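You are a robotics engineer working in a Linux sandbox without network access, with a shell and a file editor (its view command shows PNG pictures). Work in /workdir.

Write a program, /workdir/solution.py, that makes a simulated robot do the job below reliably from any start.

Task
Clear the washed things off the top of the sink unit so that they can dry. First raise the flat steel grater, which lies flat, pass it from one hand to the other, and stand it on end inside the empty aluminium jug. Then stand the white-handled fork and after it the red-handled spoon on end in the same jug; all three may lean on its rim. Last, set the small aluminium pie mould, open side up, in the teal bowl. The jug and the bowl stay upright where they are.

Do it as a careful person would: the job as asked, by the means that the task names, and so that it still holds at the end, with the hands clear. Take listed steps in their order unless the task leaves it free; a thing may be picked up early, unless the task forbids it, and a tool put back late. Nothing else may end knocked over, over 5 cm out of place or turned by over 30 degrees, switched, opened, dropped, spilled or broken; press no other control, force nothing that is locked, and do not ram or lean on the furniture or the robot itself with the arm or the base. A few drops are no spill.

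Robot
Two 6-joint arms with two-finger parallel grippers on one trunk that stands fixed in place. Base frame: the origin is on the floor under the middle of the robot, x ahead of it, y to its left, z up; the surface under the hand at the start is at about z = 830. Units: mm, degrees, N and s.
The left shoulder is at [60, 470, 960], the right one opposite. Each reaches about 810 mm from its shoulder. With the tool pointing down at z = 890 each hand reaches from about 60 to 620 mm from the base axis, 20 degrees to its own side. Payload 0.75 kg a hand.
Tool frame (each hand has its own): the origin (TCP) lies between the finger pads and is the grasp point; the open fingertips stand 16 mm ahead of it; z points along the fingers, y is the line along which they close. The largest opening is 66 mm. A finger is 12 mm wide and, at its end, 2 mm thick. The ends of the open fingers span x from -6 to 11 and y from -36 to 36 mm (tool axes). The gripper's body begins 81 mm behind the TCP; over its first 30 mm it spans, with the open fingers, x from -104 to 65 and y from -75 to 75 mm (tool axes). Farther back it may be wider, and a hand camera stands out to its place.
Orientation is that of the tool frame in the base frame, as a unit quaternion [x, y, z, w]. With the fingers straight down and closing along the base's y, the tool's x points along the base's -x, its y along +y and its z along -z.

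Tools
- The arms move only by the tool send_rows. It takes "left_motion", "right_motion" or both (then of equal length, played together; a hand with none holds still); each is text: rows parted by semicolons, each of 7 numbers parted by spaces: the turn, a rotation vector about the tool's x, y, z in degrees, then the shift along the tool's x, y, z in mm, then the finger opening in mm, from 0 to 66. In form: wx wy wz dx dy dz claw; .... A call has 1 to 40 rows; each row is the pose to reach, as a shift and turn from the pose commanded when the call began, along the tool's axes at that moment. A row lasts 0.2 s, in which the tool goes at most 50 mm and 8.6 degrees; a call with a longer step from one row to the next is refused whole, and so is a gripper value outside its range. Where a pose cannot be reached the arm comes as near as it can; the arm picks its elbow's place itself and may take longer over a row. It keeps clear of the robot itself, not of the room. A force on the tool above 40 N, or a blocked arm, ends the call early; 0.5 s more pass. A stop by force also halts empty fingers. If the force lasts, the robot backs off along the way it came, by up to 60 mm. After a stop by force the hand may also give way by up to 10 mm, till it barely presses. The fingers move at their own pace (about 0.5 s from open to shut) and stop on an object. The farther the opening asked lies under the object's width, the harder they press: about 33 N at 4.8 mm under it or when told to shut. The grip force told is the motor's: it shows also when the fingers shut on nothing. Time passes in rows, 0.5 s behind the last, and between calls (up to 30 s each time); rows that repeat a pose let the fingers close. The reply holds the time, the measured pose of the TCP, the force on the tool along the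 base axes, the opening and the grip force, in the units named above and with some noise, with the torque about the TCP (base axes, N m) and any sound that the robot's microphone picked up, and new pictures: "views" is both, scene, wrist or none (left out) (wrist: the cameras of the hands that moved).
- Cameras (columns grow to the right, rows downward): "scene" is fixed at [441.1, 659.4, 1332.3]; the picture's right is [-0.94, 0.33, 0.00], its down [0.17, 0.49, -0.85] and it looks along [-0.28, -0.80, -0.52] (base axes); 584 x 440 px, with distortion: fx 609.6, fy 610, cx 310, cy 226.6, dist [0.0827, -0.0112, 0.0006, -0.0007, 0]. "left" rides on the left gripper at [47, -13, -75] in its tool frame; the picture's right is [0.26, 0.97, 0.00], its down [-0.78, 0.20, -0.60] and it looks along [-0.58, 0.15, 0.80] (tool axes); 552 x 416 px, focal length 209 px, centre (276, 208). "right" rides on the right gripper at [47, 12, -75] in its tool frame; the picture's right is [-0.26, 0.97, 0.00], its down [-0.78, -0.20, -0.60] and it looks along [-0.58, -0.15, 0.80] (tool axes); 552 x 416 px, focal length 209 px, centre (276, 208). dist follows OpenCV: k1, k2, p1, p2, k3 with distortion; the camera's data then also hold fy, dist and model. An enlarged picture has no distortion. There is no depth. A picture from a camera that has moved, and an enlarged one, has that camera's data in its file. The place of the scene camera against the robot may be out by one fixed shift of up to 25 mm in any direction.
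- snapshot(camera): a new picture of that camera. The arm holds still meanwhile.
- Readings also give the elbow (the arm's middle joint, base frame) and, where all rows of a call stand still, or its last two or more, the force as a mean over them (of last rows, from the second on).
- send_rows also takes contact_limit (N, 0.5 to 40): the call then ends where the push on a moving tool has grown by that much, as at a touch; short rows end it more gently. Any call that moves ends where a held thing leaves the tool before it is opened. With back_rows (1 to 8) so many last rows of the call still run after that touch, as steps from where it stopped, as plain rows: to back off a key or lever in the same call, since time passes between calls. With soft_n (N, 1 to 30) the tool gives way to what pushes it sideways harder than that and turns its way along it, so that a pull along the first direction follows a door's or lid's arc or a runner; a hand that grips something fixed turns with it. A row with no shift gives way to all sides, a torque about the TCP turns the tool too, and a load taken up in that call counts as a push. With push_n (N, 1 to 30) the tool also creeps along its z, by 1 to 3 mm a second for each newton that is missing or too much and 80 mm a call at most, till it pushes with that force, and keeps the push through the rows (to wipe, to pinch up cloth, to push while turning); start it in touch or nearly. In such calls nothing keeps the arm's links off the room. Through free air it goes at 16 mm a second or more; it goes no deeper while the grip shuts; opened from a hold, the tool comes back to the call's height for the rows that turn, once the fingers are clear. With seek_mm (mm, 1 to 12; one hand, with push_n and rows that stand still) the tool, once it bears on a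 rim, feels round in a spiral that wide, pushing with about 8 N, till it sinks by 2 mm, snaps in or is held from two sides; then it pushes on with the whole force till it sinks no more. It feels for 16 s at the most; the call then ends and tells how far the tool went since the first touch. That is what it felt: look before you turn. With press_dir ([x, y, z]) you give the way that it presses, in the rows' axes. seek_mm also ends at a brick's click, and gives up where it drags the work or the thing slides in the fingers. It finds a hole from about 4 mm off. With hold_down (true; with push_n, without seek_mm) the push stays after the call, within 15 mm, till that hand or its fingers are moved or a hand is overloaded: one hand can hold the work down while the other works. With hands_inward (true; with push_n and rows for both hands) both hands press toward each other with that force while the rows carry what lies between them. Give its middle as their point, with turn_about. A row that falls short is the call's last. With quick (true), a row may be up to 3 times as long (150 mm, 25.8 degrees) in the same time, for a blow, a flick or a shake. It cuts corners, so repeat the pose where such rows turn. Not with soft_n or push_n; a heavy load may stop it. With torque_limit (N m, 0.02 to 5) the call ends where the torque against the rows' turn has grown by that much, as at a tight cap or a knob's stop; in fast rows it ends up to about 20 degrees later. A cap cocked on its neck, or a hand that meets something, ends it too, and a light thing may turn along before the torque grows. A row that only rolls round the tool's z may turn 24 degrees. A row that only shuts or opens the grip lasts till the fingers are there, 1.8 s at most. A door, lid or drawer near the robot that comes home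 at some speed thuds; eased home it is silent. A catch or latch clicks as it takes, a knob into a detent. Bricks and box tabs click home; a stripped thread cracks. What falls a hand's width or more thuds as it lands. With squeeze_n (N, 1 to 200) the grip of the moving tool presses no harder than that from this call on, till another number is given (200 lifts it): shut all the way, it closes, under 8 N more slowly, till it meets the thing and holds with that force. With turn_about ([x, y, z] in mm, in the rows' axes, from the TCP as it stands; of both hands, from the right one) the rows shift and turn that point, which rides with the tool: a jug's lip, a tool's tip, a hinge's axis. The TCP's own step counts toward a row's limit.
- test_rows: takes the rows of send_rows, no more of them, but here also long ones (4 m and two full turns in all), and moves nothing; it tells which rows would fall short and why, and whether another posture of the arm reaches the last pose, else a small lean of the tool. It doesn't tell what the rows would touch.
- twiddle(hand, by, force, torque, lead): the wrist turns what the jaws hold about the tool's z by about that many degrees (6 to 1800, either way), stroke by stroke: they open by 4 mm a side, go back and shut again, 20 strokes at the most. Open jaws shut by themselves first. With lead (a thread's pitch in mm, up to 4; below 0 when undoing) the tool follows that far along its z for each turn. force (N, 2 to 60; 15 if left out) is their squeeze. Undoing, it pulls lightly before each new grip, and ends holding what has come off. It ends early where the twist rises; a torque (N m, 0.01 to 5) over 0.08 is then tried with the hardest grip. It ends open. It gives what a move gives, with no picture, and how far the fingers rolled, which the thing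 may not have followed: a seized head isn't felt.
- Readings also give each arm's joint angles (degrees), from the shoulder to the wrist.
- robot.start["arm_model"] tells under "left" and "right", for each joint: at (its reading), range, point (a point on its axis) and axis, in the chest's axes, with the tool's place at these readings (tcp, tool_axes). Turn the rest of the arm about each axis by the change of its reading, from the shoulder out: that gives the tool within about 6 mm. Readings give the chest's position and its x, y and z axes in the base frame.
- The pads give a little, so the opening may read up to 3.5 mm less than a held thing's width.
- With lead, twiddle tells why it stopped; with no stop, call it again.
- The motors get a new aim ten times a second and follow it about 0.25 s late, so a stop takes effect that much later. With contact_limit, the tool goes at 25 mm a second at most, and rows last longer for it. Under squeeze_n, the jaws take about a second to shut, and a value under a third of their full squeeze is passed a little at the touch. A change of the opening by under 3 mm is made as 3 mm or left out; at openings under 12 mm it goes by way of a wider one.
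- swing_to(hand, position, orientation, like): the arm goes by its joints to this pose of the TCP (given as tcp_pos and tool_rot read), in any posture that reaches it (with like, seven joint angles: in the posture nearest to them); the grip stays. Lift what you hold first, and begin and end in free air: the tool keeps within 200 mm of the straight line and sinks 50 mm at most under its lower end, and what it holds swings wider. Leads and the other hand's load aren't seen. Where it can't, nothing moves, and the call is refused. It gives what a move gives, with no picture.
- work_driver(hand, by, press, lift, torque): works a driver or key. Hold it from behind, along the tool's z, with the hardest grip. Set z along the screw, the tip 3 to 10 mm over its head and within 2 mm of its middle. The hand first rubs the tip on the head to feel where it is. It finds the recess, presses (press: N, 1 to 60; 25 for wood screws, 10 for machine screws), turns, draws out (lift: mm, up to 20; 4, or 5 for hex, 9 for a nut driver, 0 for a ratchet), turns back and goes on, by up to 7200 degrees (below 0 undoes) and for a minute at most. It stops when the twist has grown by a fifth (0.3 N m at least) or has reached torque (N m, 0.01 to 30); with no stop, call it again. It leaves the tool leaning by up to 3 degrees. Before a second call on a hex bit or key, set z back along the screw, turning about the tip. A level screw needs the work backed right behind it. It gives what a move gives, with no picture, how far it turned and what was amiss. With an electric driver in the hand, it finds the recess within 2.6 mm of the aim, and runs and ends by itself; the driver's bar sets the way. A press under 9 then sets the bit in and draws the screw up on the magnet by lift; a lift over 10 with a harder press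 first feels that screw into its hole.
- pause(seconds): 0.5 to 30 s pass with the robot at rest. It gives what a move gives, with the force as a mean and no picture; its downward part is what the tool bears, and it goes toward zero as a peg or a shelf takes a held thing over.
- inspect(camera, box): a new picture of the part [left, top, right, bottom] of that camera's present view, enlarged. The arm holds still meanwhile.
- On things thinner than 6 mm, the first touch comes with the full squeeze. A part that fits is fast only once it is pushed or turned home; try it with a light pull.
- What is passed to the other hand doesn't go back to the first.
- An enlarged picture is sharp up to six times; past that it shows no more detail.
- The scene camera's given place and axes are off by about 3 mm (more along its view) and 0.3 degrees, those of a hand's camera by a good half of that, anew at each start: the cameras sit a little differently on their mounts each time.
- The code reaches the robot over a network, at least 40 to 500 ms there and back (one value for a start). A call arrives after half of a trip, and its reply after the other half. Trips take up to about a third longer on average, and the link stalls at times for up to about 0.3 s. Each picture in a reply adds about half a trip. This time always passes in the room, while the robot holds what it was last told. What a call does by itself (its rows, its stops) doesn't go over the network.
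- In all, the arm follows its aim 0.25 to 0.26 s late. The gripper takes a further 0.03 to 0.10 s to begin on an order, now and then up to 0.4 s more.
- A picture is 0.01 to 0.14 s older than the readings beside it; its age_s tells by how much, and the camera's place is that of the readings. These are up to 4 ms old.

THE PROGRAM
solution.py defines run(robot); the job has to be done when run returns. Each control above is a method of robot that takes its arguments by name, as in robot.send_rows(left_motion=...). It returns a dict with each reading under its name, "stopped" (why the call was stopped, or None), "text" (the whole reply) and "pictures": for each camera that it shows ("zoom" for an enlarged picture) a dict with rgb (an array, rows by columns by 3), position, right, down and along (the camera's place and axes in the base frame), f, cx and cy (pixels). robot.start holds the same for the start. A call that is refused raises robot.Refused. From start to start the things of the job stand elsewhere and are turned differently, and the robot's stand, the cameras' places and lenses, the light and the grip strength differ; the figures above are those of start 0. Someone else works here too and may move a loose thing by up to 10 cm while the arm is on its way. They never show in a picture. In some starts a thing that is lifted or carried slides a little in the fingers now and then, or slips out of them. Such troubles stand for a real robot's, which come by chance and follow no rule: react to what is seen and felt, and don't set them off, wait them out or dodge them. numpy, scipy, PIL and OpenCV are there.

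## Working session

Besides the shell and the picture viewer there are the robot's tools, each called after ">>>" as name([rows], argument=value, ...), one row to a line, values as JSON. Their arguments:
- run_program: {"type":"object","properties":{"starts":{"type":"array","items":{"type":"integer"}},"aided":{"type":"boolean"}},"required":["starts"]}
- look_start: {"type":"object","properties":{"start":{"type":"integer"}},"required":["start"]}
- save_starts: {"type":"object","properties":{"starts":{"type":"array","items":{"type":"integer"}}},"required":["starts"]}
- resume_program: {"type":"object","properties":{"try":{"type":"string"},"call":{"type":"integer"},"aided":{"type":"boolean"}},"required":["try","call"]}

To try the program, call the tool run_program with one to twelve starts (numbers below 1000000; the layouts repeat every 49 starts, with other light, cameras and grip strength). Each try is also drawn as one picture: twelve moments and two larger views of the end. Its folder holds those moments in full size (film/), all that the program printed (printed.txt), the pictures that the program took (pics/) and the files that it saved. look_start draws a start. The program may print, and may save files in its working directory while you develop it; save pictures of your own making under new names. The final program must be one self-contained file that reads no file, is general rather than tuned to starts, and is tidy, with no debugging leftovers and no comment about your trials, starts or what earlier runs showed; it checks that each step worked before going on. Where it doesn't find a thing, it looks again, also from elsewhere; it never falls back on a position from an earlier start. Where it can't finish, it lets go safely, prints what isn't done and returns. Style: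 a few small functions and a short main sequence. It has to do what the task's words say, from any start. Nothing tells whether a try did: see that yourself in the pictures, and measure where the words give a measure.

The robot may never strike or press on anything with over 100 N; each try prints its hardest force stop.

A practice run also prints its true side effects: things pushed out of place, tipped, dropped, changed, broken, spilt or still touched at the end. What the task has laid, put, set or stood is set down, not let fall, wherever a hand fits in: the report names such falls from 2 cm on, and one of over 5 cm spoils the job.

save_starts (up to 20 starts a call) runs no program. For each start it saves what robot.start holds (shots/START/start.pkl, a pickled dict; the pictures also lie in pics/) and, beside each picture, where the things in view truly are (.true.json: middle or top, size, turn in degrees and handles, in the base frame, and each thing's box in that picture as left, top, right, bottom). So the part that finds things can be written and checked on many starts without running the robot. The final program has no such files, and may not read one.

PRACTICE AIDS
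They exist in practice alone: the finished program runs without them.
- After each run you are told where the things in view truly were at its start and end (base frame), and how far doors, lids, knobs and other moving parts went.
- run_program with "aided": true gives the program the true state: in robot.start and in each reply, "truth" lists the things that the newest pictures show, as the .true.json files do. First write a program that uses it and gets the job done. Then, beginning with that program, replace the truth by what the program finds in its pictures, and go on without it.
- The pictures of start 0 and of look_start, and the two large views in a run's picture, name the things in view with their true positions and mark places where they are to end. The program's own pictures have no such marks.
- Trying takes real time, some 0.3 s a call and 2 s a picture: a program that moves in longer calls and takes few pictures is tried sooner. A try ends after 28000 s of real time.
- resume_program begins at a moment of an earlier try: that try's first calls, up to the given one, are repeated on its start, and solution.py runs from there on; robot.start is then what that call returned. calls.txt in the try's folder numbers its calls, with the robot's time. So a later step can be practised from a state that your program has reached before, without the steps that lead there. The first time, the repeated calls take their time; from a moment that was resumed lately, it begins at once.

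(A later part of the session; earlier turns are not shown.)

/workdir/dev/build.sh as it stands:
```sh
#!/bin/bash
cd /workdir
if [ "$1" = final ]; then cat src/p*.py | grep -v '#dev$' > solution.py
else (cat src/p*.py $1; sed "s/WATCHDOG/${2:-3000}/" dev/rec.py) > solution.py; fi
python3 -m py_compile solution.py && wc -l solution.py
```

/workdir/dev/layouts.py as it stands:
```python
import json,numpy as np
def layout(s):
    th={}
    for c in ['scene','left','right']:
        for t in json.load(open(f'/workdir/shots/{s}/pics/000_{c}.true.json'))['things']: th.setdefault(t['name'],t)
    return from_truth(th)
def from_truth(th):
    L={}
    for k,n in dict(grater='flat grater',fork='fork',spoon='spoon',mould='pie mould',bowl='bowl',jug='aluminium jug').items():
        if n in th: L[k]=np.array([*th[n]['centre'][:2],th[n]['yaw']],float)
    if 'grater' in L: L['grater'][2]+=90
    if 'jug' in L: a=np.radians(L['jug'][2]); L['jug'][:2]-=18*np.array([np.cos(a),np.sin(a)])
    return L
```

```bash
cd /workdir; cat src/p5_task.py; cat dev/rec.py
```

```text
# ---------------------------------------------------------------- looking

PARK = np.array([20.0, -25, 105, 0, 100, 20])
SURVEY = {'left': [(81, 20, 64, -44, 100, -123), (63, 19, 58, -25, 99, -65), (66, 31, 31, 5, 96, 65),
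                   (46, 26, 48, 40, 84, 112), (58, 30, 36, -4, 81, 149)],
          'right': [(83, -2, 106, -52, 73, -123), (50, 12, 67, -40, 108, -71), (53, 22, 55, 24, 95, 112),
                    (33, -6, 109, 45, 39, 127), (26, -19, 107, 25, 61, 115)]}


class Scene:
    """The two arms and what is known of the things."""

    def __init__(self, robot):
        self.arms, self.things = [Arm(robot, name) for name in SIDE], make_things()
        self.board, self.jug, self.bowl, self.grater, self.fork, self.spoon, self.mould = self.things
        self.mishaps = []       # the tool poses at which something went wrong
        self.passed = False     # the grater has gone from the left hand to the right
        self.before = None      # once the thing at hand has been let go in the jug, a view of the jug without it

    def other(self, arm):
        return self.arms[arm is self.arms[0]]

    def holder(self, thing):
        return next((arm for arm in self.arms if arm.held is thing), None)

    def travel(self, arm, goal):
        if abs(arm.q - goal).max() > 4:
            for q in Room(self, arm).route(goal):
                arm.swing(q)

    def reach(self, arm, pose):
        self.travel(arm, joints_for(arm.name, pose))


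def survey(scene):
    """Finds the things and calibrates the arms."""
    views = []
    for arm in scene.arms:
        scene.travel(arm, PARK)
    for arm in scene.arms:
        for q in SURVEY[arm.name]:
            arm.swing(np.array(q))
            views.append(arm.look())
        arm.swing(PARK)
    interpret(scene.arms, scene.things[:-1], views)
    scene.mould.pose, scene.mould.lost = search(views, scene.mould), False
    for thing in scene.things:
        if not thing.lost:
            orient(thing, views, scene.jug)
    note('errors', scene.arms[0].errors, scene.arms[1].errors)   #dev
    for thing in scene.things: compare(thing)   #dev
    for thing in scene.things:
        find(scene, thing)
        thing.home = thing.pose


def confirm(view, thing, slack=0):
    """Makes sure that the view shows a thing at its pose, and corrects that where it is off by more than the slack."""
    seen = sight(view, thing, thing.pose)
    note('confirm', thing.name, seen.quality * 10, seen.pinned * 10, (seen.pose - thing.pose)[:3, 3])  #dev
    compare(thing)  #dev
    thing.lost = seen.quality < 0.5 or seen.pinned < (0.3 if thing.ends else 0.15)
    if thing.lost:
        raise Trouble(f'the {thing.name} is not where it should be')
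    offset = (seen.pose - thing.pose)[:2, 3]
    if norm(offset) > slack:
        thing.pose = level(seen.pose) if thing.ends else shift(*offset) @ thing.pose


def find(scene, thing):
    """Looks for a lost thing from above, round its last place and then all over the top, till two views agree."""
    if not thing.lost:
        return
    views, areas = [], [np.array([[AREA[0, 0], y - 200], [AREA[1, 0], y + 200]]) for y in (-400, -150, 100)]
    if thing.pose is not None:
        areas = [np.clip(thing.pose[:2, 3] + [[-150], [150]], *AREA)] * 2 + areas
    for area in np.repeat(areas, 2, 0):
        targets = np.r_[area.mean(0), TOP] + 130 * np.array([X, -X, Y, -Y, 0 * X])
        eyes = [view.camera()[:3, 3] for view in views]
        rooms = [Room(scene, arm) for arm in scene.arms if not arm.held]
        arm, pose = cheapest([way for room in rooms for way in outlooks(room, targets, 15, 260, eyes)], 'look round')
        scene.reach(arm, pose)
        views.append(arm.look())
        guess = search(views, thing, area)
        seen = [sight(view, thing, guess) for view in views]
        note('find', thing.name, guess[:2, 3], *[np.array([s.quality, s.whole]) * 10 for s in seen])  #dev
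        seen = [s for s in seen if s.quality > 0.65 and s.pinned > 0.4]
        if len(seen) > 1 and max(s.whole for s in seen) > 0.4:
            thing.pose, thing.lost = level(max(seen, key=lambda s: s.quality + s.whole).pose), False
            orient(thing, views, scene.jug)
            compare(thing)  #dev
            return
    raise Trouble(f'the {thing.name} is nowhere to be seen')


def confirm_hold(view, arm, jug):
    """Makes sure that a utensil has not turned between the fingers, and corrects the hold where it has."""
    thing, angles = arm.held, np.arange(-24, 25, 2)
    asides = [shift(*view.camera()[:3, :2] @ aside) for aside in itertools.product(range(-9, 10, 3), repeat=2)]
    poses = np.array([aside @ arm.pose @ turn(1, angle) @ arm.hold for angle in angles for aside in asides])
    sides = thing.body[~thing.body[:, 1:, 0].any(1)]
    scores = likeness([view], sides, poses, jug, thing.cue, 1).reshape(len(angles), -1).max(1) - abs(angles) / 250
    note('hold', thing.name, angles[scores.argmax()], 10 * scores.max(), 10 * scores[angles == 0])  #dev
    if scores.max() > scores[angles == 0] + 0.1 and abs(angles[scores.argmax()]) > 4:
        arm.hold = turn(1, angles[scores.argmax()]) @ arm.hold
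        raise Trouble(f'the {thing.name} has turned in the {arm.name} hand')


def mouth(view, jug):
    """What a view shows inside the jug's rim."""
    spots = [[x, y, 114] for x, y in itertools.product(range(-40, 41, 2), repeat=2) if np.hypot(x, y) < 41]
    pixels = view.pixels(apply(inv(view.camera()) @ jug.pose, spots))
    return np.array([sample(view.cue(name), pixels) for name in ('bright', 'red')])


# ---------------------------------------------------------------- handling

def close_on(arm, thing, grasp):
    arm.grip(0)
    note('gap', thing.name, arm.gap)  #dev
    if abs(arm.gap + 1.5 - thing.width) > 4.5 + thing.width / 12:
        thing.lost = thing.pose[2, 3] < TOP + 20
        raise Trouble(f'the {arm.name} hand missed the {thing.name}')
    arm.held, arm.hold = thing, inv(grasp)


def release(arm):
    """Lets go and draws the hand back."""
    arm.held = None
    arm.grip(min(max(arm.gap + 15, 26), OPEN))
    arm.slide(arm.pose @ BACK)
    arm.grip(OPEN)


def pick(scene, thing, arms, grasps, sequel):
    """Takes a lying thing with one of the arms and lifts it; returns that arm."""
    find(scene, thing)
    thing.lost = True       # till the hand sees it from close by
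    for arm in scene.arms:
        scene.travel(arm, PARK)
    arm, grasp, tip = plan_pick(scene, arms, thing, grasps, sequel)
    note('pick', arm.name, twist_of(grasp), twist_of(tip))  #dev
    scene.reach(arm, thing.pose @ tip @ grasp @ HOVER)
    confirm(arm.look(), thing)
    beside = np.eye(4) if thing.ends else shift(*grasp[:2, 0] * np.copysign(22, grasp[2, 0] + 1e-6))
    arm.slide(thing.pose @ beside @ tip @ grasp @ shift(z=-28), 0.4, min(spread(thing) + 10, OPEN))
    confirm(arm.look(), thing)
    goal = thing.pose @ tip @ grasp
    if thing.ends:
        sink = (spread(thing) - thing.width) / 2 * abs(tip[2, 1])       # as leaning fingers close
        touch = shift(z=sink - 3.5) @ goal
        arm.slide(touch, 0.2, spread(thing))
        note('touch', (arm.pose - touch)[:3, 3])  #dev
        if sink < 2:        # else the push on the top is needed for it
            arm.slide(shift(z=max((arm.pose - touch)[2, 3], 0)) @ arm.pose, opening=thing.width + 3)
    else:       # the mould's rim fits the fingers more easily from the side
        arm.slide(thing.pose @ beside @ grasp, 0.2)
        arm.slide(goal, 0.2)
    close_on(arm, thing, grasp)
    arm.slide(LIFT @ goal)
    peek(arm); compare(thing, arm)  #dev
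    return arm


def pass_on(scene, giver):
    """Passes the grater to the other hand."""
    taker, grater = scene.other(giver), scene.grater
    scene.reach(giver, cheapest(meetings(scene, giver, grater, inv(giver.hold)), 'pass the grater') @ inv(giver.hold))
    room = Room(scene, taker, [grater])
    grasp = cheapest([(room.cost([grater.pose @ grasp @ HOVER, grater.pose @ grasp])
                       + least(stands(scene, taker, grater, grasp)), grasp)
                      for grasp in FAR_FACE @ end_grasps(grater, 5)], 'take the grater over')
    scene.reach(taker, grater.pose @ grasp @ HOVER)
    peek(taker); compare(grater, giver)  #dev
    taker.slide(grater.pose @ grasp @ shift(z=-28), 0.4)
    taker.slide(grater.pose @ grasp, 0.2)
    close_on(taker, grater, grasp)
    scene.passed = True
    release(giver)
    peek(taker); compare(grater, taker)  #dev


def set_down(arm, over, goal, leeway=28):
    """Lowers the load from one pose to the other and lets it go; where it catches, it is lifted again."""
    try:
        if arm.lower(goal) > leeway:
            raise Trouble(f'the {arm.held.name} caught on something')
    except Trouble:
        arm.slide(over)
        raise
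    peek(arm); compare(arm.held, arm)  #dev
    release(arm)


def stand(scene, arm):
    """Stands the thing that the arm holds in the jug, while the other hand's camera watches."""
    thing, watcher, jug = arm.held, scene.other(arm), scene.jug
    find(scene, jug)
    over, goal = cheapest(stands(scene, arm, thing, inv(arm.hold)), f'stand the {thing.name} in the jug')
    targets = np.r_[apply(jug.pose, jug.body[:36:9, 0]), moved(over @ arm.hold, bulk(thing))[::6, :3]]
    room = Room(scene, watcher, other_goes=[over, goal, goal @ BACK])
    scene.reach(*cheapest(outlooks(room, targets, 50, 210), 'watch the jug'))
    before, place = watcher.look(), jug.pose
    scene.reach(arm, over)
    confirm(watcher.look(), jug, slack=6)
    if thing is not scene.grater:
        confirm_hold(watcher.view, arm, jug)
    compare(thing, arm); note('null', 100 * np.mean(abs(mouth(watcher.view, jug) - mouth(before, jug)).max(0) > 0.25))  #dev
    try:
        set_down(arm, over, shift(*(jug.pose - place)[:2, 3]) @ goal)
    finally:
        scene.before = None if arm.held else before


def check_jug(scene, thing):
    """Makes sure that the thing now shows in the jug."""
    watcher = scene.before.arm
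    scene.travel(scene.other(watcher), PARK)
    scene.travel(watcher, scene.before.readings + watcher.errors[:6])
    change = abs(mouth(watcher.look(), scene.jug) - mouth(scene.before, scene.jug)).max(0)
    note('change', thing.name, np.mean(change > 0.25) * 100); compare(thing); compare(scene.jug)  #dev
    scene.before = None
    if np.mean(change > 0.25) < 0.04:
        thing.pose, thing.lost = level(thing.pose), True
        raise Trouble(f'the {thing.name} does not show in the jug')


# ---------------------------------------------------------------- the job

def take_grater(scene, grater):
    """Gets the grater into the right hand by way of the left."""
    left, right = scene.arms
    if scene.passed and not right.held:
        pick(scene, grater, [right], end_grasps(grater), stands)
    elif not scene.holder(grater):
        grasps = [grasp_at(*how) for how in itertools.product((-48, -35, -15, 5), (-15, 0, 10, 20, 30), (0, 180))]
        pick(scene, grater, [left], grasps, meetings)
    if left.held:
        pass_on(scene, left)
    return right


def take_utensil(scene, thing):
    return scene.holder(thing) or pick(scene, thing, scene.arms, end_grasps(thing), stands)


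def put_in_jug(scene, thing):
    if scene.before is None:
        stand(scene, (take_grater if thing is scene.grater else take_utensil)(scene, thing))
    check_jug(scene, thing)


def put_in_bowl(scene, mould):
    if scene.bowl.lost:
        clear_hands(scene)      # the mould would hide it from the camera
    find(scene, scene.bowl)
    find(scene, mould)
    if not scene.holder(mould) and norm((mould.pose - scene.bowl.pose)[:2, 3]) < 30:
        return
    grasps = [turn(2, angle) @ grasp_at(0, tilt, 0, 26) for angle in range(0, 360, 20) for tilt in (-15, 0, 15)]
    arm = scene.holder(mould) or pick(scene, mould, scene.arms[1:], grasps, nests)
    over, goal = cheapest(nests(scene, arm, mould, inv(arm.hold)), 'set the mould in the bowl')
    scene.reach(arm, over)
    place = scene.bowl.pose
    confirm(arm.look(), scene.bowl)
    set_down(arm, over, shift(*(scene.bowl.pose - place)[:2, 3]) @ goal)
    confirm(arm.look(), mould)


def clear_hands(scene):
    """Lays what the hands hold on the top and parks the arms."""
    for arm in sorted(scene.arms, key=lambda arm: arm.held is not None):
        thing = arm.held
        if thing:
            over, goal = cheapest(rests(scene, arm, thing, inv(arm.hold)), f'put the {thing.name} down')
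            scene.reach(arm, over)
            set_down(arm, over, goal, leeway=np.inf)
            thing.pose, thing.lost = level(thing.pose), True
        scene.travel(arm, PARK)


def lay_anew(scene, thing):
    """Moves a thing that lies or is held awkwardly to a free part of the top."""
    if thing.ends and not scene.holder(thing) and scene.before is None:
        grasps = [grasp_at(*how) for how in itertools.product(range(-50, 56, 15), range(-45, 46, 15), (0, 180))]
        pick(scene, thing, scene.arms, grasps, rests)
        scene.passed = False        # a grater that the right hand cannot get back is raised and passed anew
    clear_hands(scene)


def attempt(scene, step, *things):
    """Tries a step till it works and tells whether it did. After the same trouble twice, its thing is laid anew."""
    troubles = []
    for _ in range(9):
        try:
            for arm in scene.arms:
                if not arm.held and arm.pose[2, 3] < TOP + 40:
                    release(arm)
                elif not arm.held and arm.opening < OPEN:
                    arm.grip(OPEN)
            if things and len(troubles) > 1 and troubles[-1] == troubles[-2]:
                lay_anew(scene, *things)
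            step(scene, *things)
            return True
        except Trouble as trouble:
            print(f'Trouble: {trouble}')
            note('TROUBLE', trouble); peek(scene.arms[0]); peek(scene.arms[1]); [compare(t) for t in scene.things[1:]]  #dev
            troubles.append(str(trouble))
            scene.mishaps += [arm.pose for arm in scene.arms]
    return False


def run(robot):
    scene = Scene(robot)
    steps = [(put_in_jug, scene.grater), (put_in_jug, scene.fork), (put_in_jug, scene.spoon), (put_in_bowl, scene.mould)]
    if attempt(scene, survey):
        while steps and attempt(scene, *steps[0]):
            steps.pop(0)
    attempt(scene, clear_hands)
    print('Not put away: ' + ', '.join(thing.name for _, thing in steps) if steps else 'All put away.')


import pickle as _pickle, signal as _signal, time as _time
_TRUTH = {}
_NAMES = {'flat grater': 'grater', 'fork': 'fork', 'spoon': 'spoon', 'pie mould': 'mould', 'bowl': 'bowl', 'aluminium jug': 'jug'}
def _keep(r):
    for t in r.get('truth') or []:
        if t['name'] in _NAMES: _TRUTH[_NAMES[t['name']]] = dict(t, call=_LOG.n)
class _Rec:
    def __init__(s, robot):
        s._r = robot; s.start = robot.start; s.Refused = robot.Refused; s.f = open('log.pkl', 'wb'); s.n = 0
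        _pickle.dump(('start', {}, dict(robot.start)), s.f); _keep(robot.start)
    def __getattr__(s, k):
        def call(**a):
            r = getattr(s._r, k)(**a); s.n += 1; _LOG.n = s.n; _keep(r); _LOG.t = r.get('t', _LOG.t)
            if r.get('stopped'): note('STOPPED', r['stopped'])
            _pickle.dump((k, a, dict(r)), s.f); s.f.flush(); return r
        return call
class _LOG:
    f = None; n = 0; t = 0; states = None; scene = None
def note(*a):
    if _LOG.f is None: _LOG.f = open('log.txt', 'w', buffering=1)
    print('[%d t%.0f]' % (_LOG.n, _LOG.t), *[np.round(v, 1).tolist() if isinstance(v, (np.ndarray, np.floating, float)) else v for v in a], file=_LOG.f)
def truth_pose(name):
    return shift(*_TRUTH[name]['centre'][:2], TOP)
def compare(thing, arm=None):
    t = _TRUTH.get(thing.name)
    if t is None or thing.pose is None: return note('  ?', thing.name, None if thing.pose is None else thing.pose[:3, 3])
    mid = {'jug': [18, 0, 58], 'bowl': [0, 0, 25], 'mould': [0, 0, 12]}.get(thing.name) or [sum(thing.ends) / 2, 0, 4]
    note('  true', thing.name, 'age', _LOG.n - t['call'], t['centre'], 'yaw', t['yaw'], 'tilt', t['tilt'], 'z', t['foot_top_z'], 'est-true', apply(thing.pose, mid) - t['centre'])
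_Scene = Scene
class Scene(_Scene):
    def __init__(s, robot):
        _Scene.__init__(s, robot); _LOG.scene = s
_look = Arm.look
def _look_and_keep(arm):
    view = _look(arm); s = _LOG.scene
    if _LOG.states is None: _LOG.states = open('states.pkl', 'wb')
    _pickle.dump(dict(call=_LOG.n, arm=arm.name, things={t.name: t.pose for t in s.things},
                      arms={a.name: dict(errors=a.errors, readings=a.readings, gap=a.gap, held=a.held and a.held.name, hold=a.hold) for a in s.arms}), _LOG.states)
    _LOG.states.flush(); return view
Arm.look = _look_and_keep
def peek(arm):
    keep = arm.view; arm.look(); arm.view = keep
_run = run
def run(robot):
    def _late(*a):
        raise SystemExit('watchdog')
    _signal.signal(_signal.SIGALRM, _late)
    _signal.alarm(WATCHDOG)
    return _run(_Rec(robot))
```

```bash
cd /workdir; dev/build.sh; (OMP_NUM_THREADS=1 timeout 500 python3 dev/mock2.py 1 2 > /tmp/m1.txt 2>&1; SLIP=0.04 OMP_NUM_THREADS=1 timeout 300 python3 dev/mock2.py 3 > /tmp/m2.txt 2>&1) & (FAIL=jug OMP_NUM_THREADS=1 timeout 250 python3 dev/mock2.py 1 > /tmp/m3.txt 2>&1; FAIL=bowl OMP_NUM_THREADS=1 timeout 250 python3 dev/mock2.py 1 > /tmp/m4.txt 2>&1) & wait; tail -n 15 /tmp/m?.txt
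```

```text
1119 solution.py
==> /tmp/m1.txt <==
All put away.
1 calls 119 20s
All put away.
2 calls 118 17s

==> /tmp/m2.txt <==
Trouble: the fork slipped out of the left hand
Trouble: the spoon slipped out of the right hand
All put away.
3 calls 108 16s

==> /tmp/m3.txt <==
Trouble: mock confirm
Trouble: mock confirm
Trouble: there is no room to take the grater
Trouble: there is no room to take the grater
Trouble: mock confirm
Trouble: mock confirm
Trouble: there is no room to take the grater
Trouble: there is no room to take the grater
Trouble: mock confirm
Not put away: grater, fork, spoon, mould
1 calls 166 34s

==> /tmp/m4.txt <==
Trouble: mock confirm
Trouble: mock confirm
Trouble: mock confirm
Trouble: mock confirm
Trouble: mock confirm
Trouble: mock confirm
Trouble: mock confirm
Trouble: mock confirm
Trouble: mock confirm
Not put away: mould
1 calls 290 45s
```

>>> run_program(starts=[27,28,29,31,32,33,35,36,37,38,2], aided=true)

```text
start 27: the program ran to its end; ended at 493 s after 161 calls; force stops 0; side effects: none; picture: runs/016_start27/film.png
truly, at the start (base frame, mm): flat grater middle [418.0, 30.0, 835.0], turned -90.0 degrees; caneco top [330.0, -69.0, 834.0], turned -14.0 degrees; fork middle [360.0, 147.0, 833.0], turned 174.0 degrees; spoon middle [357.0, -200.0, 834.0], turned 177.0 degrees; pie mould middle [258.0, -306.0, 842.0], turned -119.0 degrees; bowl middle [312.0, -526.0, 855.0], turned -139.0 degrees; aluminium jug middle [348.0, -73.0, 888.0], turned -14.0 degrees; lid middle [530.0, -495.0, 975.0], turned -40.0 degrees; cumin jar middle [530.0, -480.0, 1145.0], turned 20.0 degrees; lid middle [530.0, -385.0, 955.0], turned -100.0 degrees; palm jar middle [530.0, -400.0, 1150.0], turned -40.0 degrees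; pepper jar middle [530.0, -330.0, 1155.0], turned -100.0 degrees; guava jar middle [530.0, -385.0, 894.0], turned -100.0 degrees; pasta jar middle [530.0, -495.0, 904.0], turned -40.0 degrees; lid middle [410.0, -310.0, 856.0], turned -90.0 degrees; lid middle [530.0, -270.0, 965.0], turned -160.0 degrees
truly, at the end (base frame, mm): flat grater middle [353.0, -69.0, 915.0], turned -90.0 degrees; caneco top [330.0, -69.0, 834.0], turned -14.0 degrees; fork middle [310.0, -41.0, 925.0], turned -54.0 degrees; spoon middle [300.0, -83.0, 919.0], turned 26.0 degrees; pie mould middle [314.0, -521.0, 846.0], turned 120.0 degrees; bowl middle [313.0, -522.0, 855.0], turned -139.0 degrees; palm jar middle [530.0, -400.0, 1150.0], turned -40.0 degrees; pepper jar middle [530.0, -330.0, 1155.0], turned -100.0 degrees; cumin jar middle [530.0, -480.0, 1145.0], turned 20.0 degrees; lid middle [410.0, -310.0, 856.0], turned -90.0 degrees; lid middle [530.0, -385.0, 955.0], turned -100.0 degrees; lid middle [530.0, -495.0, 975.0], turned -40.0 degrees; paprika jar middle [530.0, -230.0, 1175.0], turned -160.0 degrees; food tub middle [410.0, -310.0, 844.0], turned -90.0 degrees; lid middle [530.0, -270.0, 965.0], turned -160.0 degrees; guava jar middle [530.0, -385.0, 894.0], turned -100.0 degrees
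truly, parts that move: kettle lid turns from 0 (shut) to 82 (open) degrees: -0 at the start, -0 to -0 on the way, -0 at the end; kettle switch turns from 0 (shut) to 14 (open) degrees: 0 at the start, 0 to 0 on the way, 0 at the end; kitchen tap lever turns from 0 (shut) to 90 (open) degrees: 0 at the start, 0 to 0 on the way, 0 at the end; top black drawer slides from 0 (shut) to 336 (open) mm: 0 at the start, 0 to 0 on the way, 0 at the end
All put away.

start 28: the program ran to its end; ended at 528 s after 172 calls; force stops 0; side effects: none; picture: runs/016_start28/film.png
truly, at the start (base frame, mm): flat grater middle [418.0, 80.0, 835.0], turned -90.0 degrees; fork middle [328.0, 171.0, 833.0], turned 176.0 degrees; spoon middle [349.0, -159.0, 834.0], turned -176.0 degrees; pie mould middle [289.0, -238.0, 842.0], turned 21.0 degrees; bowl middle [346.0, -473.0, 855.0], turned 65.0 degrees; palm jar middle [530.0, -350.0, 1150.0], turned -40.0 degrees; cumin jar middle [530.0, -430.0, 1145.0], turned 20.0 degrees; pepper jar middle [530.0, -280.0, 1155.0], turned -100.0 degrees; aluminium jug middle [355.0, -33.0, 888.0], turned -23.0 degrees; lid middle [530.0, -335.0, 955.0], turned -100.0 degrees; lid middle [530.0, -445.0, 975.0], turned -40.0 degrees; lid middle [530.0, -220.0, 965.0], turned -160.0 degrees; guava jar middle [530.0, -335.0, 894.0], turned -100.0 degrees; lid middle [410.0, -260.0, 856.0], turned -90.0 degrees; paprika jar middle [530.0, -180.0, 1175.0], turned -160.0 degrees; pasta jar middle [530.0, -445.0, 904.0], turned -40.0 degrees
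truly, at the end (base frame, mm): flat grater middle [357.0, -26.0, 915.0], turned -98.0 degrees; caneco top [336.0, -27.0, 834.0], turned -21.0 degrees; fork middle [317.0, 2.0, 925.0], turned -46.0 degrees; spoon middle [306.0, -41.0, 918.0], turned 29.0 degrees; pie mould middle [343.0, -471.0, 846.0], turned 20.0 degrees; bowl middle [345.0, -472.0, 855.0], turned 65.0 degrees; cumin jar middle [530.0, -430.0, 1145.0], turned 20.0 degrees; palm jar middle [530.0, -350.0, 1150.0], turned -40.0 degrees; pepper jar middle [530.0, -280.0, 1155.0], turned -100.0 degrees; lid middle [530.0, -445.0, 975.0], turned -40.0 degrees; lid middle [530.0, -335.0, 955.0], turned -100.0 degrees; lid middle [410.0, -260.0, 856.0], turned -90.0 degrees; food tub middle [410.0, -260.0, 844.0], turned -90.0 degrees; paprika jar middle [530.0, -180.0, 1175.0], turned -160.0 degrees; lid middle [530.0, -220.0, 965.0], turned -160.0 degrees; guava jar middle [530.0, -335.0, 894.0], turned -100.0 degrees
truly, parts that move: kettle switch turns from 0 (shut) to 14 (open) degrees: 0 at the start, 0 to 0 on the way, 0 at the end; kettle lid turns from 0 (shut) to 82 (open) degrees: -0 at the start, -0 to -0 on the way, -0 at the end
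Trouble: the left hand missed the fork
All put away.

start 29: the program ran to its end; ended at 509 s after 164 calls; force stops 0; side effects: none; picture: runs/016_start29/film.png
truly, at the start (base frame, mm): flat grater middle [468.0, 80.0, 835.0], turned -90.0 degrees; caneco top [353.0, -24.0, 834.0], turned -100.0 degrees; fork middle [412.0, 175.0, 833.0], turned -159.0 degrees; spoon middle [386.0, -170.0, 834.0], turned 0.0 degrees; pie mould middle [360.0, -247.0, 842.0], turned 48.0 degrees; bowl middle [373.0, -495.0, 855.0], turned 88.0 degrees; aluminium jug middle [350.0, -42.0, 888.0], turned -100.0 degrees; pepper jar middle [580.0, -280.0, 1155.0], turned -100.0 degrees; palm jar middle [580.0, -350.0, 1150.0], turned -40.0 degrees; paprika jar middle [580.0, -180.0, 1175.0], turned -160.0 degrees; lid middle [460.0, -260.0, 856.0], turned -90.0 degrees; lid middle [580.0, -220.0, 965.0], turned -160.0 degrees; food tub middle [460.0, -260.0, 844.0], turned -90.0 degrees; lid middle [580.0, -335.0, 955.0], turned -100.0 degrees; cumin jar middle [580.0, -430.0, 1145.0], turned 20.0 degrees; kettle switch middle [536.0, -2.0, 868.0], turned to 0.0 degrees (shut 0.0, open 14.0)
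truly, at the end (base frame, mm): flat grater middle [375.0, -20.0, 916.0], turned -72.0 degrees; caneco top [353.0, -24.0, 834.0], turned -100.0 degrees; fork middle [326.0, -3.0, 925.0], turned -42.0 degrees; spoon middle [349.0, -56.0, 918.0], turned 88.0 degrees; pie mould middle [373.0, -494.0, 846.0], turned -177.0 degrees; bowl middle [371.0, -492.0, 855.0], turned 89.0 degrees; cumin jar middle [580.0, -430.0, 1145.0], turned 20.0 degrees; palm jar middle [580.0, -350.0, 1150.0], turned -40.0 degrees; pepper jar middle [580.0, -280.0, 1155.0], turned -100.0 degrees; lid middle [580.0, -445.0, 975.0], turned -40.0 degrees; lid middle [460.0, -260.0, 856.0], turned -90.0 degrees; lid middle [580.0, -335.0, 955.0], turned -100.0 degrees; food tub middle [460.0, -260.0, 844.0], turned -90.0 degrees; lid middle [580.0, -220.0, 965.0], turned -160.0 degrees; paprika jar middle [580.0, -180.0, 1175.0], turned -160.0 degrees; guava jar middle [580.0, -335.0, 894.0], turned -100.0 degrees
truly, parts that move: kettle switch turns from 0 (shut) to 14 (open) degrees: 0 at the start, 0 to 0 on the way, 0 at the end; kettle lid turns from 0 (shut) to 82 (open) degrees: -0 at the start, -0 to -0 on the way, -0 at the end; top black drawer slides from 0 (shut) to 336 (open) mm: 0 at the start, 0 to 0 on the way, 0 at the end
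Trouble: the spoon has turned in the right hand
All put away.

start 31: the program ran to its end; ended at 458 s after 162 calls; force stops 0; side effects: none; picture: runs/016_start31/film.png
truly, at the start (base frame, mm): flat grater middle [418.0, 80.0, 835.0], turned -90.0 degrees; caneco top [291.0, -45.0, 834.0], turned 98.0 degrees; fork middle [413.0, 199.0, 833.0], turned 168.0 degrees; spoon middle [333.0, -147.0, 834.0], turned 180.0 degrees; pie mould middle [352.0, -350.0, 842.0], turned 96.0 degrees; bowl middle [313.0, -477.0, 855.0], turned 175.0 degrees; aluminium jug middle [289.0, -27.0, 888.0], turned 98.0 degrees; kettle switch middle [486.0, -2.0, 868.0], turned to 0.0 degrees (shut 0.0, open 14.0); kettle lid middle [595.0, 13.0, 1045.0], turned to -0.0 degrees (shut 0.0, open 82.0); paprika jar middle [530.0, -180.0, 1175.0], turned -160.0 degrees; pepper jar middle [530.0, -280.0, 1155.0], turned -100.0 degrees; kettle middle [585.0, -13.0, 944.0], turned -110.0 degrees; palm jar middle [530.0, -350.0, 1150.0], turned -40.0 degrees; lid middle [530.0, -220.0, 965.0], turned -160.0 degrees; kettle base middle [596.0, 17.0, 841.0], turned -110.0 degrees; lid middle [410.0, -260.0, 856.0], turned -90.0 degrees
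truly, at the end (base frame, mm): flat grater middle [312.0, -45.0, 914.0], turned -93.0 degrees; caneco top [291.0, -45.0, 834.0], turned 98.0 degrees; fork middle [258.0, -31.0, 925.0], turned -44.0 degrees; spoon middle [266.0, -69.0, 919.0], turned 44.0 degrees; pie mould middle [314.0, -474.0, 846.0], turned 120.0 degrees; bowl middle [313.0, -477.0, 855.0], turned 175.0 degrees; cumin jar middle [530.0, -430.0, 1145.0], turned 20.0 degrees; palm jar middle [530.0, -350.0, 1150.0], turned -40.0 degrees; pepper jar middle [530.0, -280.0, 1155.0], turned -100.0 degrees; lid middle [530.0, -445.0, 975.0], turned -40.0 degrees; lid middle [530.0, -335.0, 955.0], turned -100.0 degrees; lid middle [410.0, -260.0, 856.0], turned -90.0 degrees; food tub middle [410.0, -260.0, 844.0], turned -90.0 degrees; paprika jar middle [530.0, -180.0, 1175.0], turned -160.0 degrees; lid middle [530.0, -220.0, 965.0], turned -160.0 degrees; guava jar middle [530.0, -335.0, 894.0], turned -100.0 degrees
truly, parts that move: kettle switch turns from 0 (shut) to 14 (open) degrees: 0 at the start, 0 to 0 on the way, 0 at the end; kettle lid turns from 0 (shut) to 82 (open) degrees: -0 at the start, -0 to -0 on the way, -0 at the end
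All put away.

start 32: the program ran to its end; ended at 438 s after 155 calls; force stops 0; side effects: none; picture: runs/016_start32/film.png
truly, at the start (base frame, mm): flat grater middle [468.0, 80.0, 835.0], turned -90.0 degrees; caneco top [447.0, -38.0, 834.0], turned -83.0 degrees; fork middle [497.0, 201.0, 833.0], turned -169.0 degrees; spoon middle [386.0, -170.0, 834.0], turned 0.0 degrees; pie mould middle [330.0, -322.0, 842.0], turned -112.0 degrees; bowl middle [368.0, -466.0, 855.0], turned 173.0 degrees; aluminium jug middle [449.0, -56.0, 888.0], turned -83.0 degrees; palm jar middle [580.0, -350.0, 1150.0], turned -40.0 degrees; pepper jar middle [580.0, -280.0, 1155.0], turned -100.0 degrees; cumin jar middle [580.0, -430.0, 1145.0], turned 20.0 degrees; kettle switch middle [536.0, -2.0, 868.0], turned to 0.0 degrees (shut 0.0, open 14.0); lid middle [580.0, -335.0, 955.0], turned -100.0 degrees; lid middle [580.0, -445.0, 975.0], turned -40.0 degrees; paprika jar middle [580.0, -180.0, 1175.0], turned -160.0 degrees; lid middle [580.0, -220.0, 965.0], turned -160.0 degrees; lid middle [460.0, -260.0, 856.0], turned -90.0 degrees
truly, at the end (base frame, mm): flat grater middle [465.0, -36.0, 915.0], turned -82.0 degrees; caneco top [442.0, -40.0, 834.0], turned -83.0 degrees; fork middle [412.0, -25.0, 924.0], turned -26.0 degrees; spoon middle [429.0, -71.0, 919.0], turned 64.0 degrees; pie mould middle [366.0, -464.0, 846.0], turned -118.0 degrees; bowl middle [363.0, -465.0, 855.0], turned 175.0 degrees; cumin jar middle [580.0, -430.0, 1145.0], turned 20.0 degrees; palm jar middle [580.0, -350.0, 1150.0], turned -40.0 degrees; pepper jar middle [580.0, -280.0, 1155.0], turned -100.0 degrees; lid middle [580.0, -445.0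, 975.0], turned -40.0 degrees; lid middle [460.0, -260.0, 856.0], turned -90.0 degrees; lid middle [580.0, -335.0, 955.0], turned -100.0 degrees; food tub middle [460.0, -260.0, 844.0], turned -90.0 degrees; lid middle [580.0, -220.0, 965.0], turned -160.0 degrees; paprika jar middle [580.0, -180.0, 1175.0], turned -160.0 degrees; pasta jar middle [580.0, -445.0, 904.0], turned -40.0 degrees
truly, parts that move: kettle switch turns from 0 (shut) to 14 (open) degrees: 0 at the start, 0 to 0 on the way, 0 at the end; kettle lid turns from 0 (shut) to 82 (open) degrees: -0 at the start, -0 to -0 on the way, -0 at the end; top black drawer slides from 0 (shut) to 336 (open) mm: 0 at the start, 0 to 0 on the way, 0 at the end
All put away.

start 33: the program ran to its end; ended at 446 s after 159 calls; force stops 0; side effects: none; picture: runs/016_start33/film.png
truly, at the start (base frame, mm): flat grater middle [418.0, 80.0, 835.0], turned -90.0 degrees; fork middle [477.0, 177.0, 833.0], turned -13.0 degrees; spoon middle [336.0, -170.0, 834.0], turned 0.0 degrees; pie mould middle [293.0, -244.0, 842.0], turned 152.0 degrees; bowl middle [335.0, -462.0, 855.0], turned 109.0 degrees; lid middle [410.0, -260.0, 856.0], turned -90.0 degrees; pepper jar middle [530.0, -280.0, 1155.0], turned -100.0 degrees; lid middle [530.0, -220.0, 965.0], turned -160.0 degrees; palm jar middle [530.0, -350.0, 1150.0], turned -40.0 degrees; lid middle [530.0, -335.0, 955.0], turned -100.0 degrees; food tub middle [410.0, -260.0, 844.0], turned -90.0 degrees; aluminium jug middle [392.0, -69.0, 888.0], turned -93.0 degrees; paprika jar middle [530.0, -180.0, 1175.0], turned -160.0 degrees; cumin jar middle [530.0, -430.0, 1145.0], turned 20.0 degrees; guava jar middle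 [530.0, -335.0, 894.0], turned -100.0 degrees; lid middle [530.0, -445.0, 975.0], turned -40.0 degrees
truly, at the end (base frame, mm): flat grater middle [410.0, -45.0, 916.0], turned -88.0 degrees; caneco top [387.0, -49.0, 834.0], turned -92.0 degrees; fork middle [354.0, -36.0, 925.0], turned -17.0 degrees; spoon middle [361.0, -65.0, 917.0], turned 24.0 degrees; pie mould middle [330.0, -462.0, 846.0], turned 156.0 degrees; bowl middle [331.0, -462.0, 855.0], turned 112.0 degrees; cumin jar middle [530.0, -430.0, 1145.0], turned 20.0 degrees; palm jar middle [530.0, -350.0, 1150.0], turned -40.0 degrees; pepper jar middle [530.0, -280.0, 1155.0], turned -100.0 degrees; lid middle [530.0, -445.0, 975.0], turned -40.0 degrees; lid middle [530.0, -335.0, 955.0], turned -100.0 degrees; lid middle [410.0, -260.0, 856.0], turned -90.0 degrees; food tub middle [410.0, -260.0, 844.0], turned -90.0 degrees; paprika jar middle [530.0, -180.0, 1175.0], turned -160.0 degrees; lid middle [530.0, -220.0, 965.0], turned -160.0 degrees; guava jar middle [530.0, -335.0, 894.0], turned -100.0 degrees
truly, parts that move: kettle switch turns from 0 (shut) to 14 (open) degrees: 0 at the start, 0 to 0 on the way, 0 at the end; kettle lid turns from 0 (shut) to 82 (open) degrees: -0 at the start, -0 to -0 on the way, -0 at the end; top black drawer slides from 0 (shut) to 336 (open) mm: 0 at the start, 0 to 0 on the way, 0 at the end
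All put away.

start 35: the program ran to its end; ended at 460 s after 157 calls; force stops 0; side effects: none; picture: runs/016_start35/film.png
truly, at the start (base frame, mm): flat grater middle [468.0, 30.0, 835.0], turned -90.0 degrees; fork middle [482.0, 112.0, 833.0], turned -3.0 degrees; spoon middle [329.0, -192.0, 834.0], turned 89.0 degrees; pie mould middle [333.0, -335.0, 842.0], turned 45.0 degrees; bowl middle [386.0, -492.0, 855.0], turned 129.0 degrees; aluminium jug middle [437.0, -110.0, 888.0], turned 66.0 degrees; pepper jar middle [580.0, -330.0, 1155.0], turned -100.0 degrees; paprika jar middle [580.0, -230.0, 1175.0], turned -160.0 degrees; palm jar middle [580.0, -400.0, 1150.0], turned -40.0 degrees; lid middle [460.0, -310.0, 856.0], turned -90.0 degrees; kettle switch middle [536.0, -52.0, 868.0], turned to 0.0 degrees (shut 0.0, open 14.0); lid middle [580.0, -270.0, 965.0], turned -160.0 degrees; food tub middle [460.0, -310.0, 844.0], turned -90.0 degrees; lid middle [580.0, -385.0, 955.0], turned -100.0 degrees; cumin jar middle [580.0, -480.0, 1145.0], turned 20.0 degrees; kettle lid middle [645.0, -37.0, 1045.0], turned to -0.0 degrees (shut 0.0, open 82.0)
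truly, at the end (base frame, mm): flat grater middle [452.0, -122.0, 915.0], turned -72.0 degrees; fork middle [397.0, -116.0, 925.0], turned -26.0 degrees; spoon middle [417.0, -154.0, 918.0], turned 65.0 degrees; pie mould middle [384.0, -495.0, 846.0], turned 63.0 degrees; bowl middle [380.0, -492.0, 855.0], turned 132.0 degrees; palm jar middle [580.0, -400.0, 1150.0], turned -40.0 degrees; pepper jar middle [580.0, -330.0, 1155.0], turned -100.0 degrees; cumin jar middle [580.0, -480.0, 1145.0], turned 20.0 degrees; lid middle [460.0, -310.0, 856.0], turned -90.0 degrees; food tub middle [460.0, -310.0, 844.0], turned -90.0 degrees; lid middle [580.0, -385.0, 955.0], turned -100.0 degrees; lid middle [580.0, -495.0, 975.0], turned -40.0 degrees; paprika jar middle [580.0, -230.0, 1175.0], turned -160.0 degrees; lid middle [580.0, -270.0, 965.0], turned -160.0 degrees; guava jar middle [580.0, -385.0, 894.0], turned -100.0 degrees; aluminium jug middle [437.0, -110.0, 888.0], turned 66.0 degrees
truly, parts that move: kettle switch turns from 0 (shut) to 14 (open) degrees: 0 at the start, 0 to 0 on the way, 0 at the end; kettle lid turns from 0 (shut) to 82 (open) degrees: -0 at the start, -0 to -0 on the way, -0 at the end; top black drawer slides from 0 (shut) to 336 (open) mm: 0 at the start, 0 to 0 on the way, 0 at the end
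All put away.

start 36: the program ran to its end; ended at 470 s after 160 calls; force stops 0; side effects: none; picture: runs/016_start36/film.png
truly, at the start (base frame, mm): flat grater middle [418.0, 80.0, 835.0], turned -90.0 degrees; caneco top [317.0, -53.0, 834.0], turned 97.0 degrees; fork middle [352.0, 161.0, 833.0], turned -14.0 degrees; spoon middle [337.0, -180.0, 834.0], turned -178.0 degrees; pie mould middle [292.0, -271.0, 842.0], turned 15.0 degrees; bowl middle [350.0, -403.0, 855.0], turned -155.0 degrees; aluminium jug middle [315.0, -35.0, 888.0], turned 97.0 degrees; kettle switch middle [486.0, -2.0, 868.0], turned to 0.0 degrees (shut 0.0, open 14.0); pepper jar middle [530.0, -280.0, 1155.0], turned -100.0 degrees; palm jar middle [530.0, -350.0, 1150.0], turned -40.0 degrees; paprika jar middle [530.0, -180.0, 1175.0], turned -160.0 degrees; kettle lid middle [595.0, 13.0, 1045.0], turned to -0.0 degrees (shut 0.0, open 82.0); kettle middle [585.0, -13.0, 944.0], turned -110.0 degrees; lid middle [530.0, -220.0, 965.0], turned -160.0 degrees; cumin jar middle [530.0, -430.0, 1145.0], turned 20.0 degrees; lid middle [530.0, -335.0, 955.0], turned -100.0 degrees
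truly, at the end (base frame, mm): flat grater middle [339.0, -54.0, 915.0], turned -93.0 degrees; caneco top [317.0, -53.0, 834.0], turned 97.0 degrees; fork middle [292.0, -30.0, 924.0], turned -41.0 degrees; spoon middle [293.0, -76.0, 919.0], turned 48.0 degrees; pie mould middle [353.0, -403.0, 846.0], turned 1.0 degrees; bowl middle [348.0, -403.0, 855.0], turned -155.0 degrees; cumin jar middle [530.0, -430.0, 1145.0], turned 20.0 degrees; palm jar middle [530.0, -350.0, 1150.0], turned -40.0 degrees; pepper jar middle [530.0, -280.0, 1155.0], turned -100.0 degrees; lid middle [530.0, -445.0, 975.0], turned -40.0 degrees; lid middle [530.0, -335.0, 955.0], turned -100.0 degrees; lid middle [410.0, -260.0, 856.0], turned -90.0 degrees; food tub middle [410.0, -260.0, 844.0], turned -90.0 degrees; lid middle [530.0, -220.0, 965.0], turned -160.0 degrees; paprika jar middle [530.0, -180.0, 1175.0], turned -160.0 degrees; pasta jar middle [530.0, -445.0, 904.0], turned -40.0 degrees
truly, parts that move: kettle switch turns from 0 (shut) to 14 (open) degrees: 0 at the start, 0 to 0 on the way, 0 at the end; kettle lid turns from 0 (shut) to 82 (open) degrees: -0 at the start, -0 to -0 on the way, -0 at the end; top black drawer slides from 0 (shut) to 336 (open) mm: 0 at the start, 0 to 0 on the way, 0 at the end
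All put away.

start 37: the program ran to its end; ended at 441 s after 154 calls; force stops 0; side effects: none; picture: runs/016_start37/film.png
truly, at the start (base frame, mm): flat grater middle [418.0, 80.0, 835.0], turned -90.0 degrees; caneco top [309.0, -26.0, 834.0], turned -127.0 degrees; fork middle [426.0, 190.0, 833.0], turned -11.0 degrees; spoon middle [336.0, -170.0, 834.0], turned 0.0 degrees; pie mould middle [280.0, -243.0, 842.0], turned -128.0 degrees; bowl middle [321.0, -438.0, 855.0], turned 119.0 degrees; palm jar middle [530.0, -350.0, 1150.0], turned -40.0 degrees; pepper jar middle [530.0, -280.0, 1155.0], turned -100.0 degrees; aluminium jug middle [298.0, -40.0, 888.0], turned -127.0 degrees; cumin jar middle [530.0, -430.0, 1145.0], turned 20.0 degrees; paprika jar middle [530.0, -180.0, 1175.0], turned -160.0 degrees; lid middle [530.0, -335.0, 955.0], turned -100.0 degrees; lid middle [530.0, -445.0, 975.0], turned -40.0 degrees; lid middle [530.0, -220.0, 965.0], turned -160.0 degrees; kettle switch middle [486.0, -2.0, 868.0], turned to 0.0 degrees (shut 0.0, open 14.0); lid middle [410.0, -260.0, 856.0], turned -90.0 degrees
truly, at the end (base frame, mm): flat grater middle [332.0, -28.0, 915.0], turned -95.0 degrees; fork middle [285.0, 0.0, 925.0], turned -55.0 degrees; spoon middle [281.0, -40.0, 917.0], turned 26.0 degrees; pie mould middle [322.0, -436.0, 846.0], turned -79.0 degrees; bowl middle [320.0, -438.0, 855.0], turned 119.0 degrees; cumin jar middle [530.0, -430.0, 1145.0], turned 20.0 degrees; palm jar middle [530.0, -350.0, 1150.0], turned -40.0 degrees; pepper jar middle [530.0, -280.0, 1155.0], turned -100.0 degrees; lid middle [530.0, -445.0, 975.0], turned -40.0 degrees; lid middle [530.0, -335.0,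 955.0], turned -100.0 degrees; lid middle [410.0, -260.0, 856.0], turned -90.0 degrees; food tub middle [410.0, -260.0, 844.0], turned -90.0 degrees; lid middle [530.0, -220.0, 965.0], turned -160.0 degrees; paprika jar middle [530.0, -180.0, 1175.0], turned -160.0 degrees; pasta jar middle [530.0, -445.0, 904.0], turned -40.0 degrees; guava jar middle [530.0, -335.0, 894.0], turned -100.0 degrees
truly, parts that move: kettle switch turns from 0 (shut) to 14 (open) degrees: 0 at the start, 0 to 0 on the way, 0 at the end; kettle lid turns from 0 (shut) to 82 (open) degrees: -0 at the start, -0 to -0 on the way, -0 at the end; top black drawer slides from 0 (shut) to 336 (open) mm: 0 at the start, 0 to 0 on the way, 0 at the end
All put away.

start 38: the program ran to its end; ended at 439 s after 157 calls; force stops 0; side effects: none; picture: runs/016_start38/film.png
truly, at the start (base frame, mm): flat grater middle [418.0, 80.0, 835.0], turned -90.0 degrees; caneco top [316.0, -33.0, 834.0], turned -150.0 degrees; fork middle [346.0, 183.0, 833.0], turned 8.0 degrees; spoon middle [336.0, -170.0, 834.0], turned 0.0 degrees; pie mould middle [283.0, -282.0, 842.0], turned 25.0 degrees; bowl middle [354.0, -423.0, 855.0], turned 166.0 degrees; aluminium jug middle [300.0, -42.0, 888.0], turned -150.0 degrees; palm jar middle [530.0, -350.0, 1150.0], turned -40.0 degrees; pepper jar middle [530.0, -280.0, 1155.0], turned -100.0 degrees; lid middle [530.0, -335.0, 955.0], turned -100.0 degrees; cumin jar middle [530.0, -430.0, 1145.0], turned 20.0 degrees; lid middle [530.0, -445.0, 975.0], turned -40.0 degrees; lid middle [530.0, -220.0, 965.0], turned -160.0 degrees; lid middle [410.0, -260.0, 856.0], turned -90.0 degrees; paprika jar middle [530.0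, -180.0, 1175.0], turned -160.0 degrees; guava jar middle [530.0, -335.0, 894.0], turned -100.0 degrees
truly, at the end (base frame, mm): flat grater middle [337.0, -39.0, 915.0], turned -106.0 degrees; caneco top [316.0, -33.0, 834.0], turned -150.0 degrees; fork middle [291.0, -69.0, 948.0], turned -31.0 degrees; spoon middle [285.0, -44.0, 919.0], turned 28.0 degrees; pie mould middle [350.0, -423.0, 846.0], turned 25.0 degrees; bowl middle [351.0, -423.0, 855.0], turned 166.0 degrees; cumin jar middle [530.0, -430.0, 1145.0], turned 20.0 degrees; palm jar middle [530.0, -350.0, 1150.0], turned -40.0 degrees; pepper jar middle [530.0, -280.0, 1155.0], turned -100.0 degrees; lid middle [530.0, -445.0, 975.0], turned -40.0 degrees; lid middle [530.0, -335.0, 955.0], turned -100.0 degrees; lid middle [410.0, -260.0, 856.0], turned -90.0 degrees; food tub middle [410.0, -260.0, 844.0], turned -90.0 degrees; lid middle [530.0, -220.0, 965.0], turned -160.0 degrees; paprika jar middle [530.0, -180.0, 1175.0], turned -160.0 degrees; pasta jar middle [530.0, -445.0, 904.0], turned -40.0 degrees
truly, parts that move: kettle lid turns from 0 (shut) to 82 (open) degrees: -0 at the start, -0 to -0 on the way, -0 at the end; kettle switch turns from 0 (shut) to 14 (open) degrees: 0 at the start, 0 to 0 on the way, 0 at the end; top black drawer slides from 0 (shut) to 336 (open) mm: 0 at the start, 0 to 0 on the way, 0 at the end
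All put away.

start 2: the program ran to its end; ended at 432 s after 156 calls; force stops 0; side effects: none; picture: runs/016_start2/film.png
truly, at the start (base frame, mm): flat grater middle [418.0, 80.0, 835.0], turned -90.0 degrees; caneco top [319.0, -43.0, 834.0], turned 160.0 degrees; fork middle [340.0, 170.0, 833.0], turned 0.0 degrees; spoon middle [336.0, -170.0, 834.0], turned 0.0 degrees; pie mould middle [296.0, -278.0, 842.0], turned 24.0 degrees; bowl middle [346.0, -475.0, 855.0], turned 120.0 degrees; aluminium jug middle [302.0, -37.0, 888.0], turned 160.0 degrees; palm jar middle [530.0, -350.0, 1150.0], turned -40.0 degrees; pepper jar middle [530.0, -280.0, 1155.0], turned -100.0 degrees; cumin jar middle [530.0, -430.0, 1145.0], turned 20.0 degrees; lid middle [530.0, -335.0, 955.0], turned -100.0 degrees; lid middle [530.0, -445.0, 975.0], turned -40.0 degrees; lid middle [410.0, -260.0, 856.0], turned -90.0 degrees; lid middle [530.0, -220.0, 965.0], turned -160.0 degrees; food tub middle [410.0, -260.0, 844.0], turned -90.0 degrees; kettle switch middle [486.0, -2.0, 868.0], turned to 0.0 degrees (shut 0.0, open 14.0)
truly, at the end (base frame, mm): flat grater middle [340.0, -37.0, 914.0], turned -72.0 degrees; caneco top [319.0, -43.0, 834.0], turned 160.0 degrees; fork middle [289.0, -26.0, 925.0], turned -33.0 degrees; spoon middle [294.0, -66.0, 919.0], turned 43.0 degrees; pie mould middle [338.0, -470.0, 846.0], turned -23.0 degrees; bowl middle [339.0, -471.0, 855.0], turned 114.0 degrees; cumin jar middle [530.0, -430.0, 1145.0], turned 20.0 degrees; palm jar middle [530.0, -350.0, 1150.0], turned -40.0 degrees; pepper jar middle [530.0, -280.0, 1155.0], turned -100.0 degrees; lid middle [530.0, -445.0, 975.0], turned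 -40.0 degrees; lid middle [530.0, -335.0, 955.0], turned -100.0 degrees; lid middle [410.0, -260.0, 856.0], turned -90.0 degrees; food tub middle [410.0, -260.0, 844.0], turned -90.0 degrees; lid middle [530.0, -220.0, 965.0], turned -160.0 degrees; paprika jar middle [530.0, -180.0, 1175.0], turned -160.0 degrees; pasta jar middle [530.0, -445.0, 904.0], turned -40.0 degrees
truly, parts that move: kettle switch turns from 0 (shut) to 14 (open) degrees: 0 at the start, 0 to 0 on the way, 0 at the end; kettle lid turns from 0 (shut) to 82 (open) degrees: -0 at the start, -0 to -0 on the way, -0 at the end; top black drawer slides from 0 (shut) to 336 (open) mm: 0 at the start, 0 to 0 on the way, 0 at the end
All put away.
```

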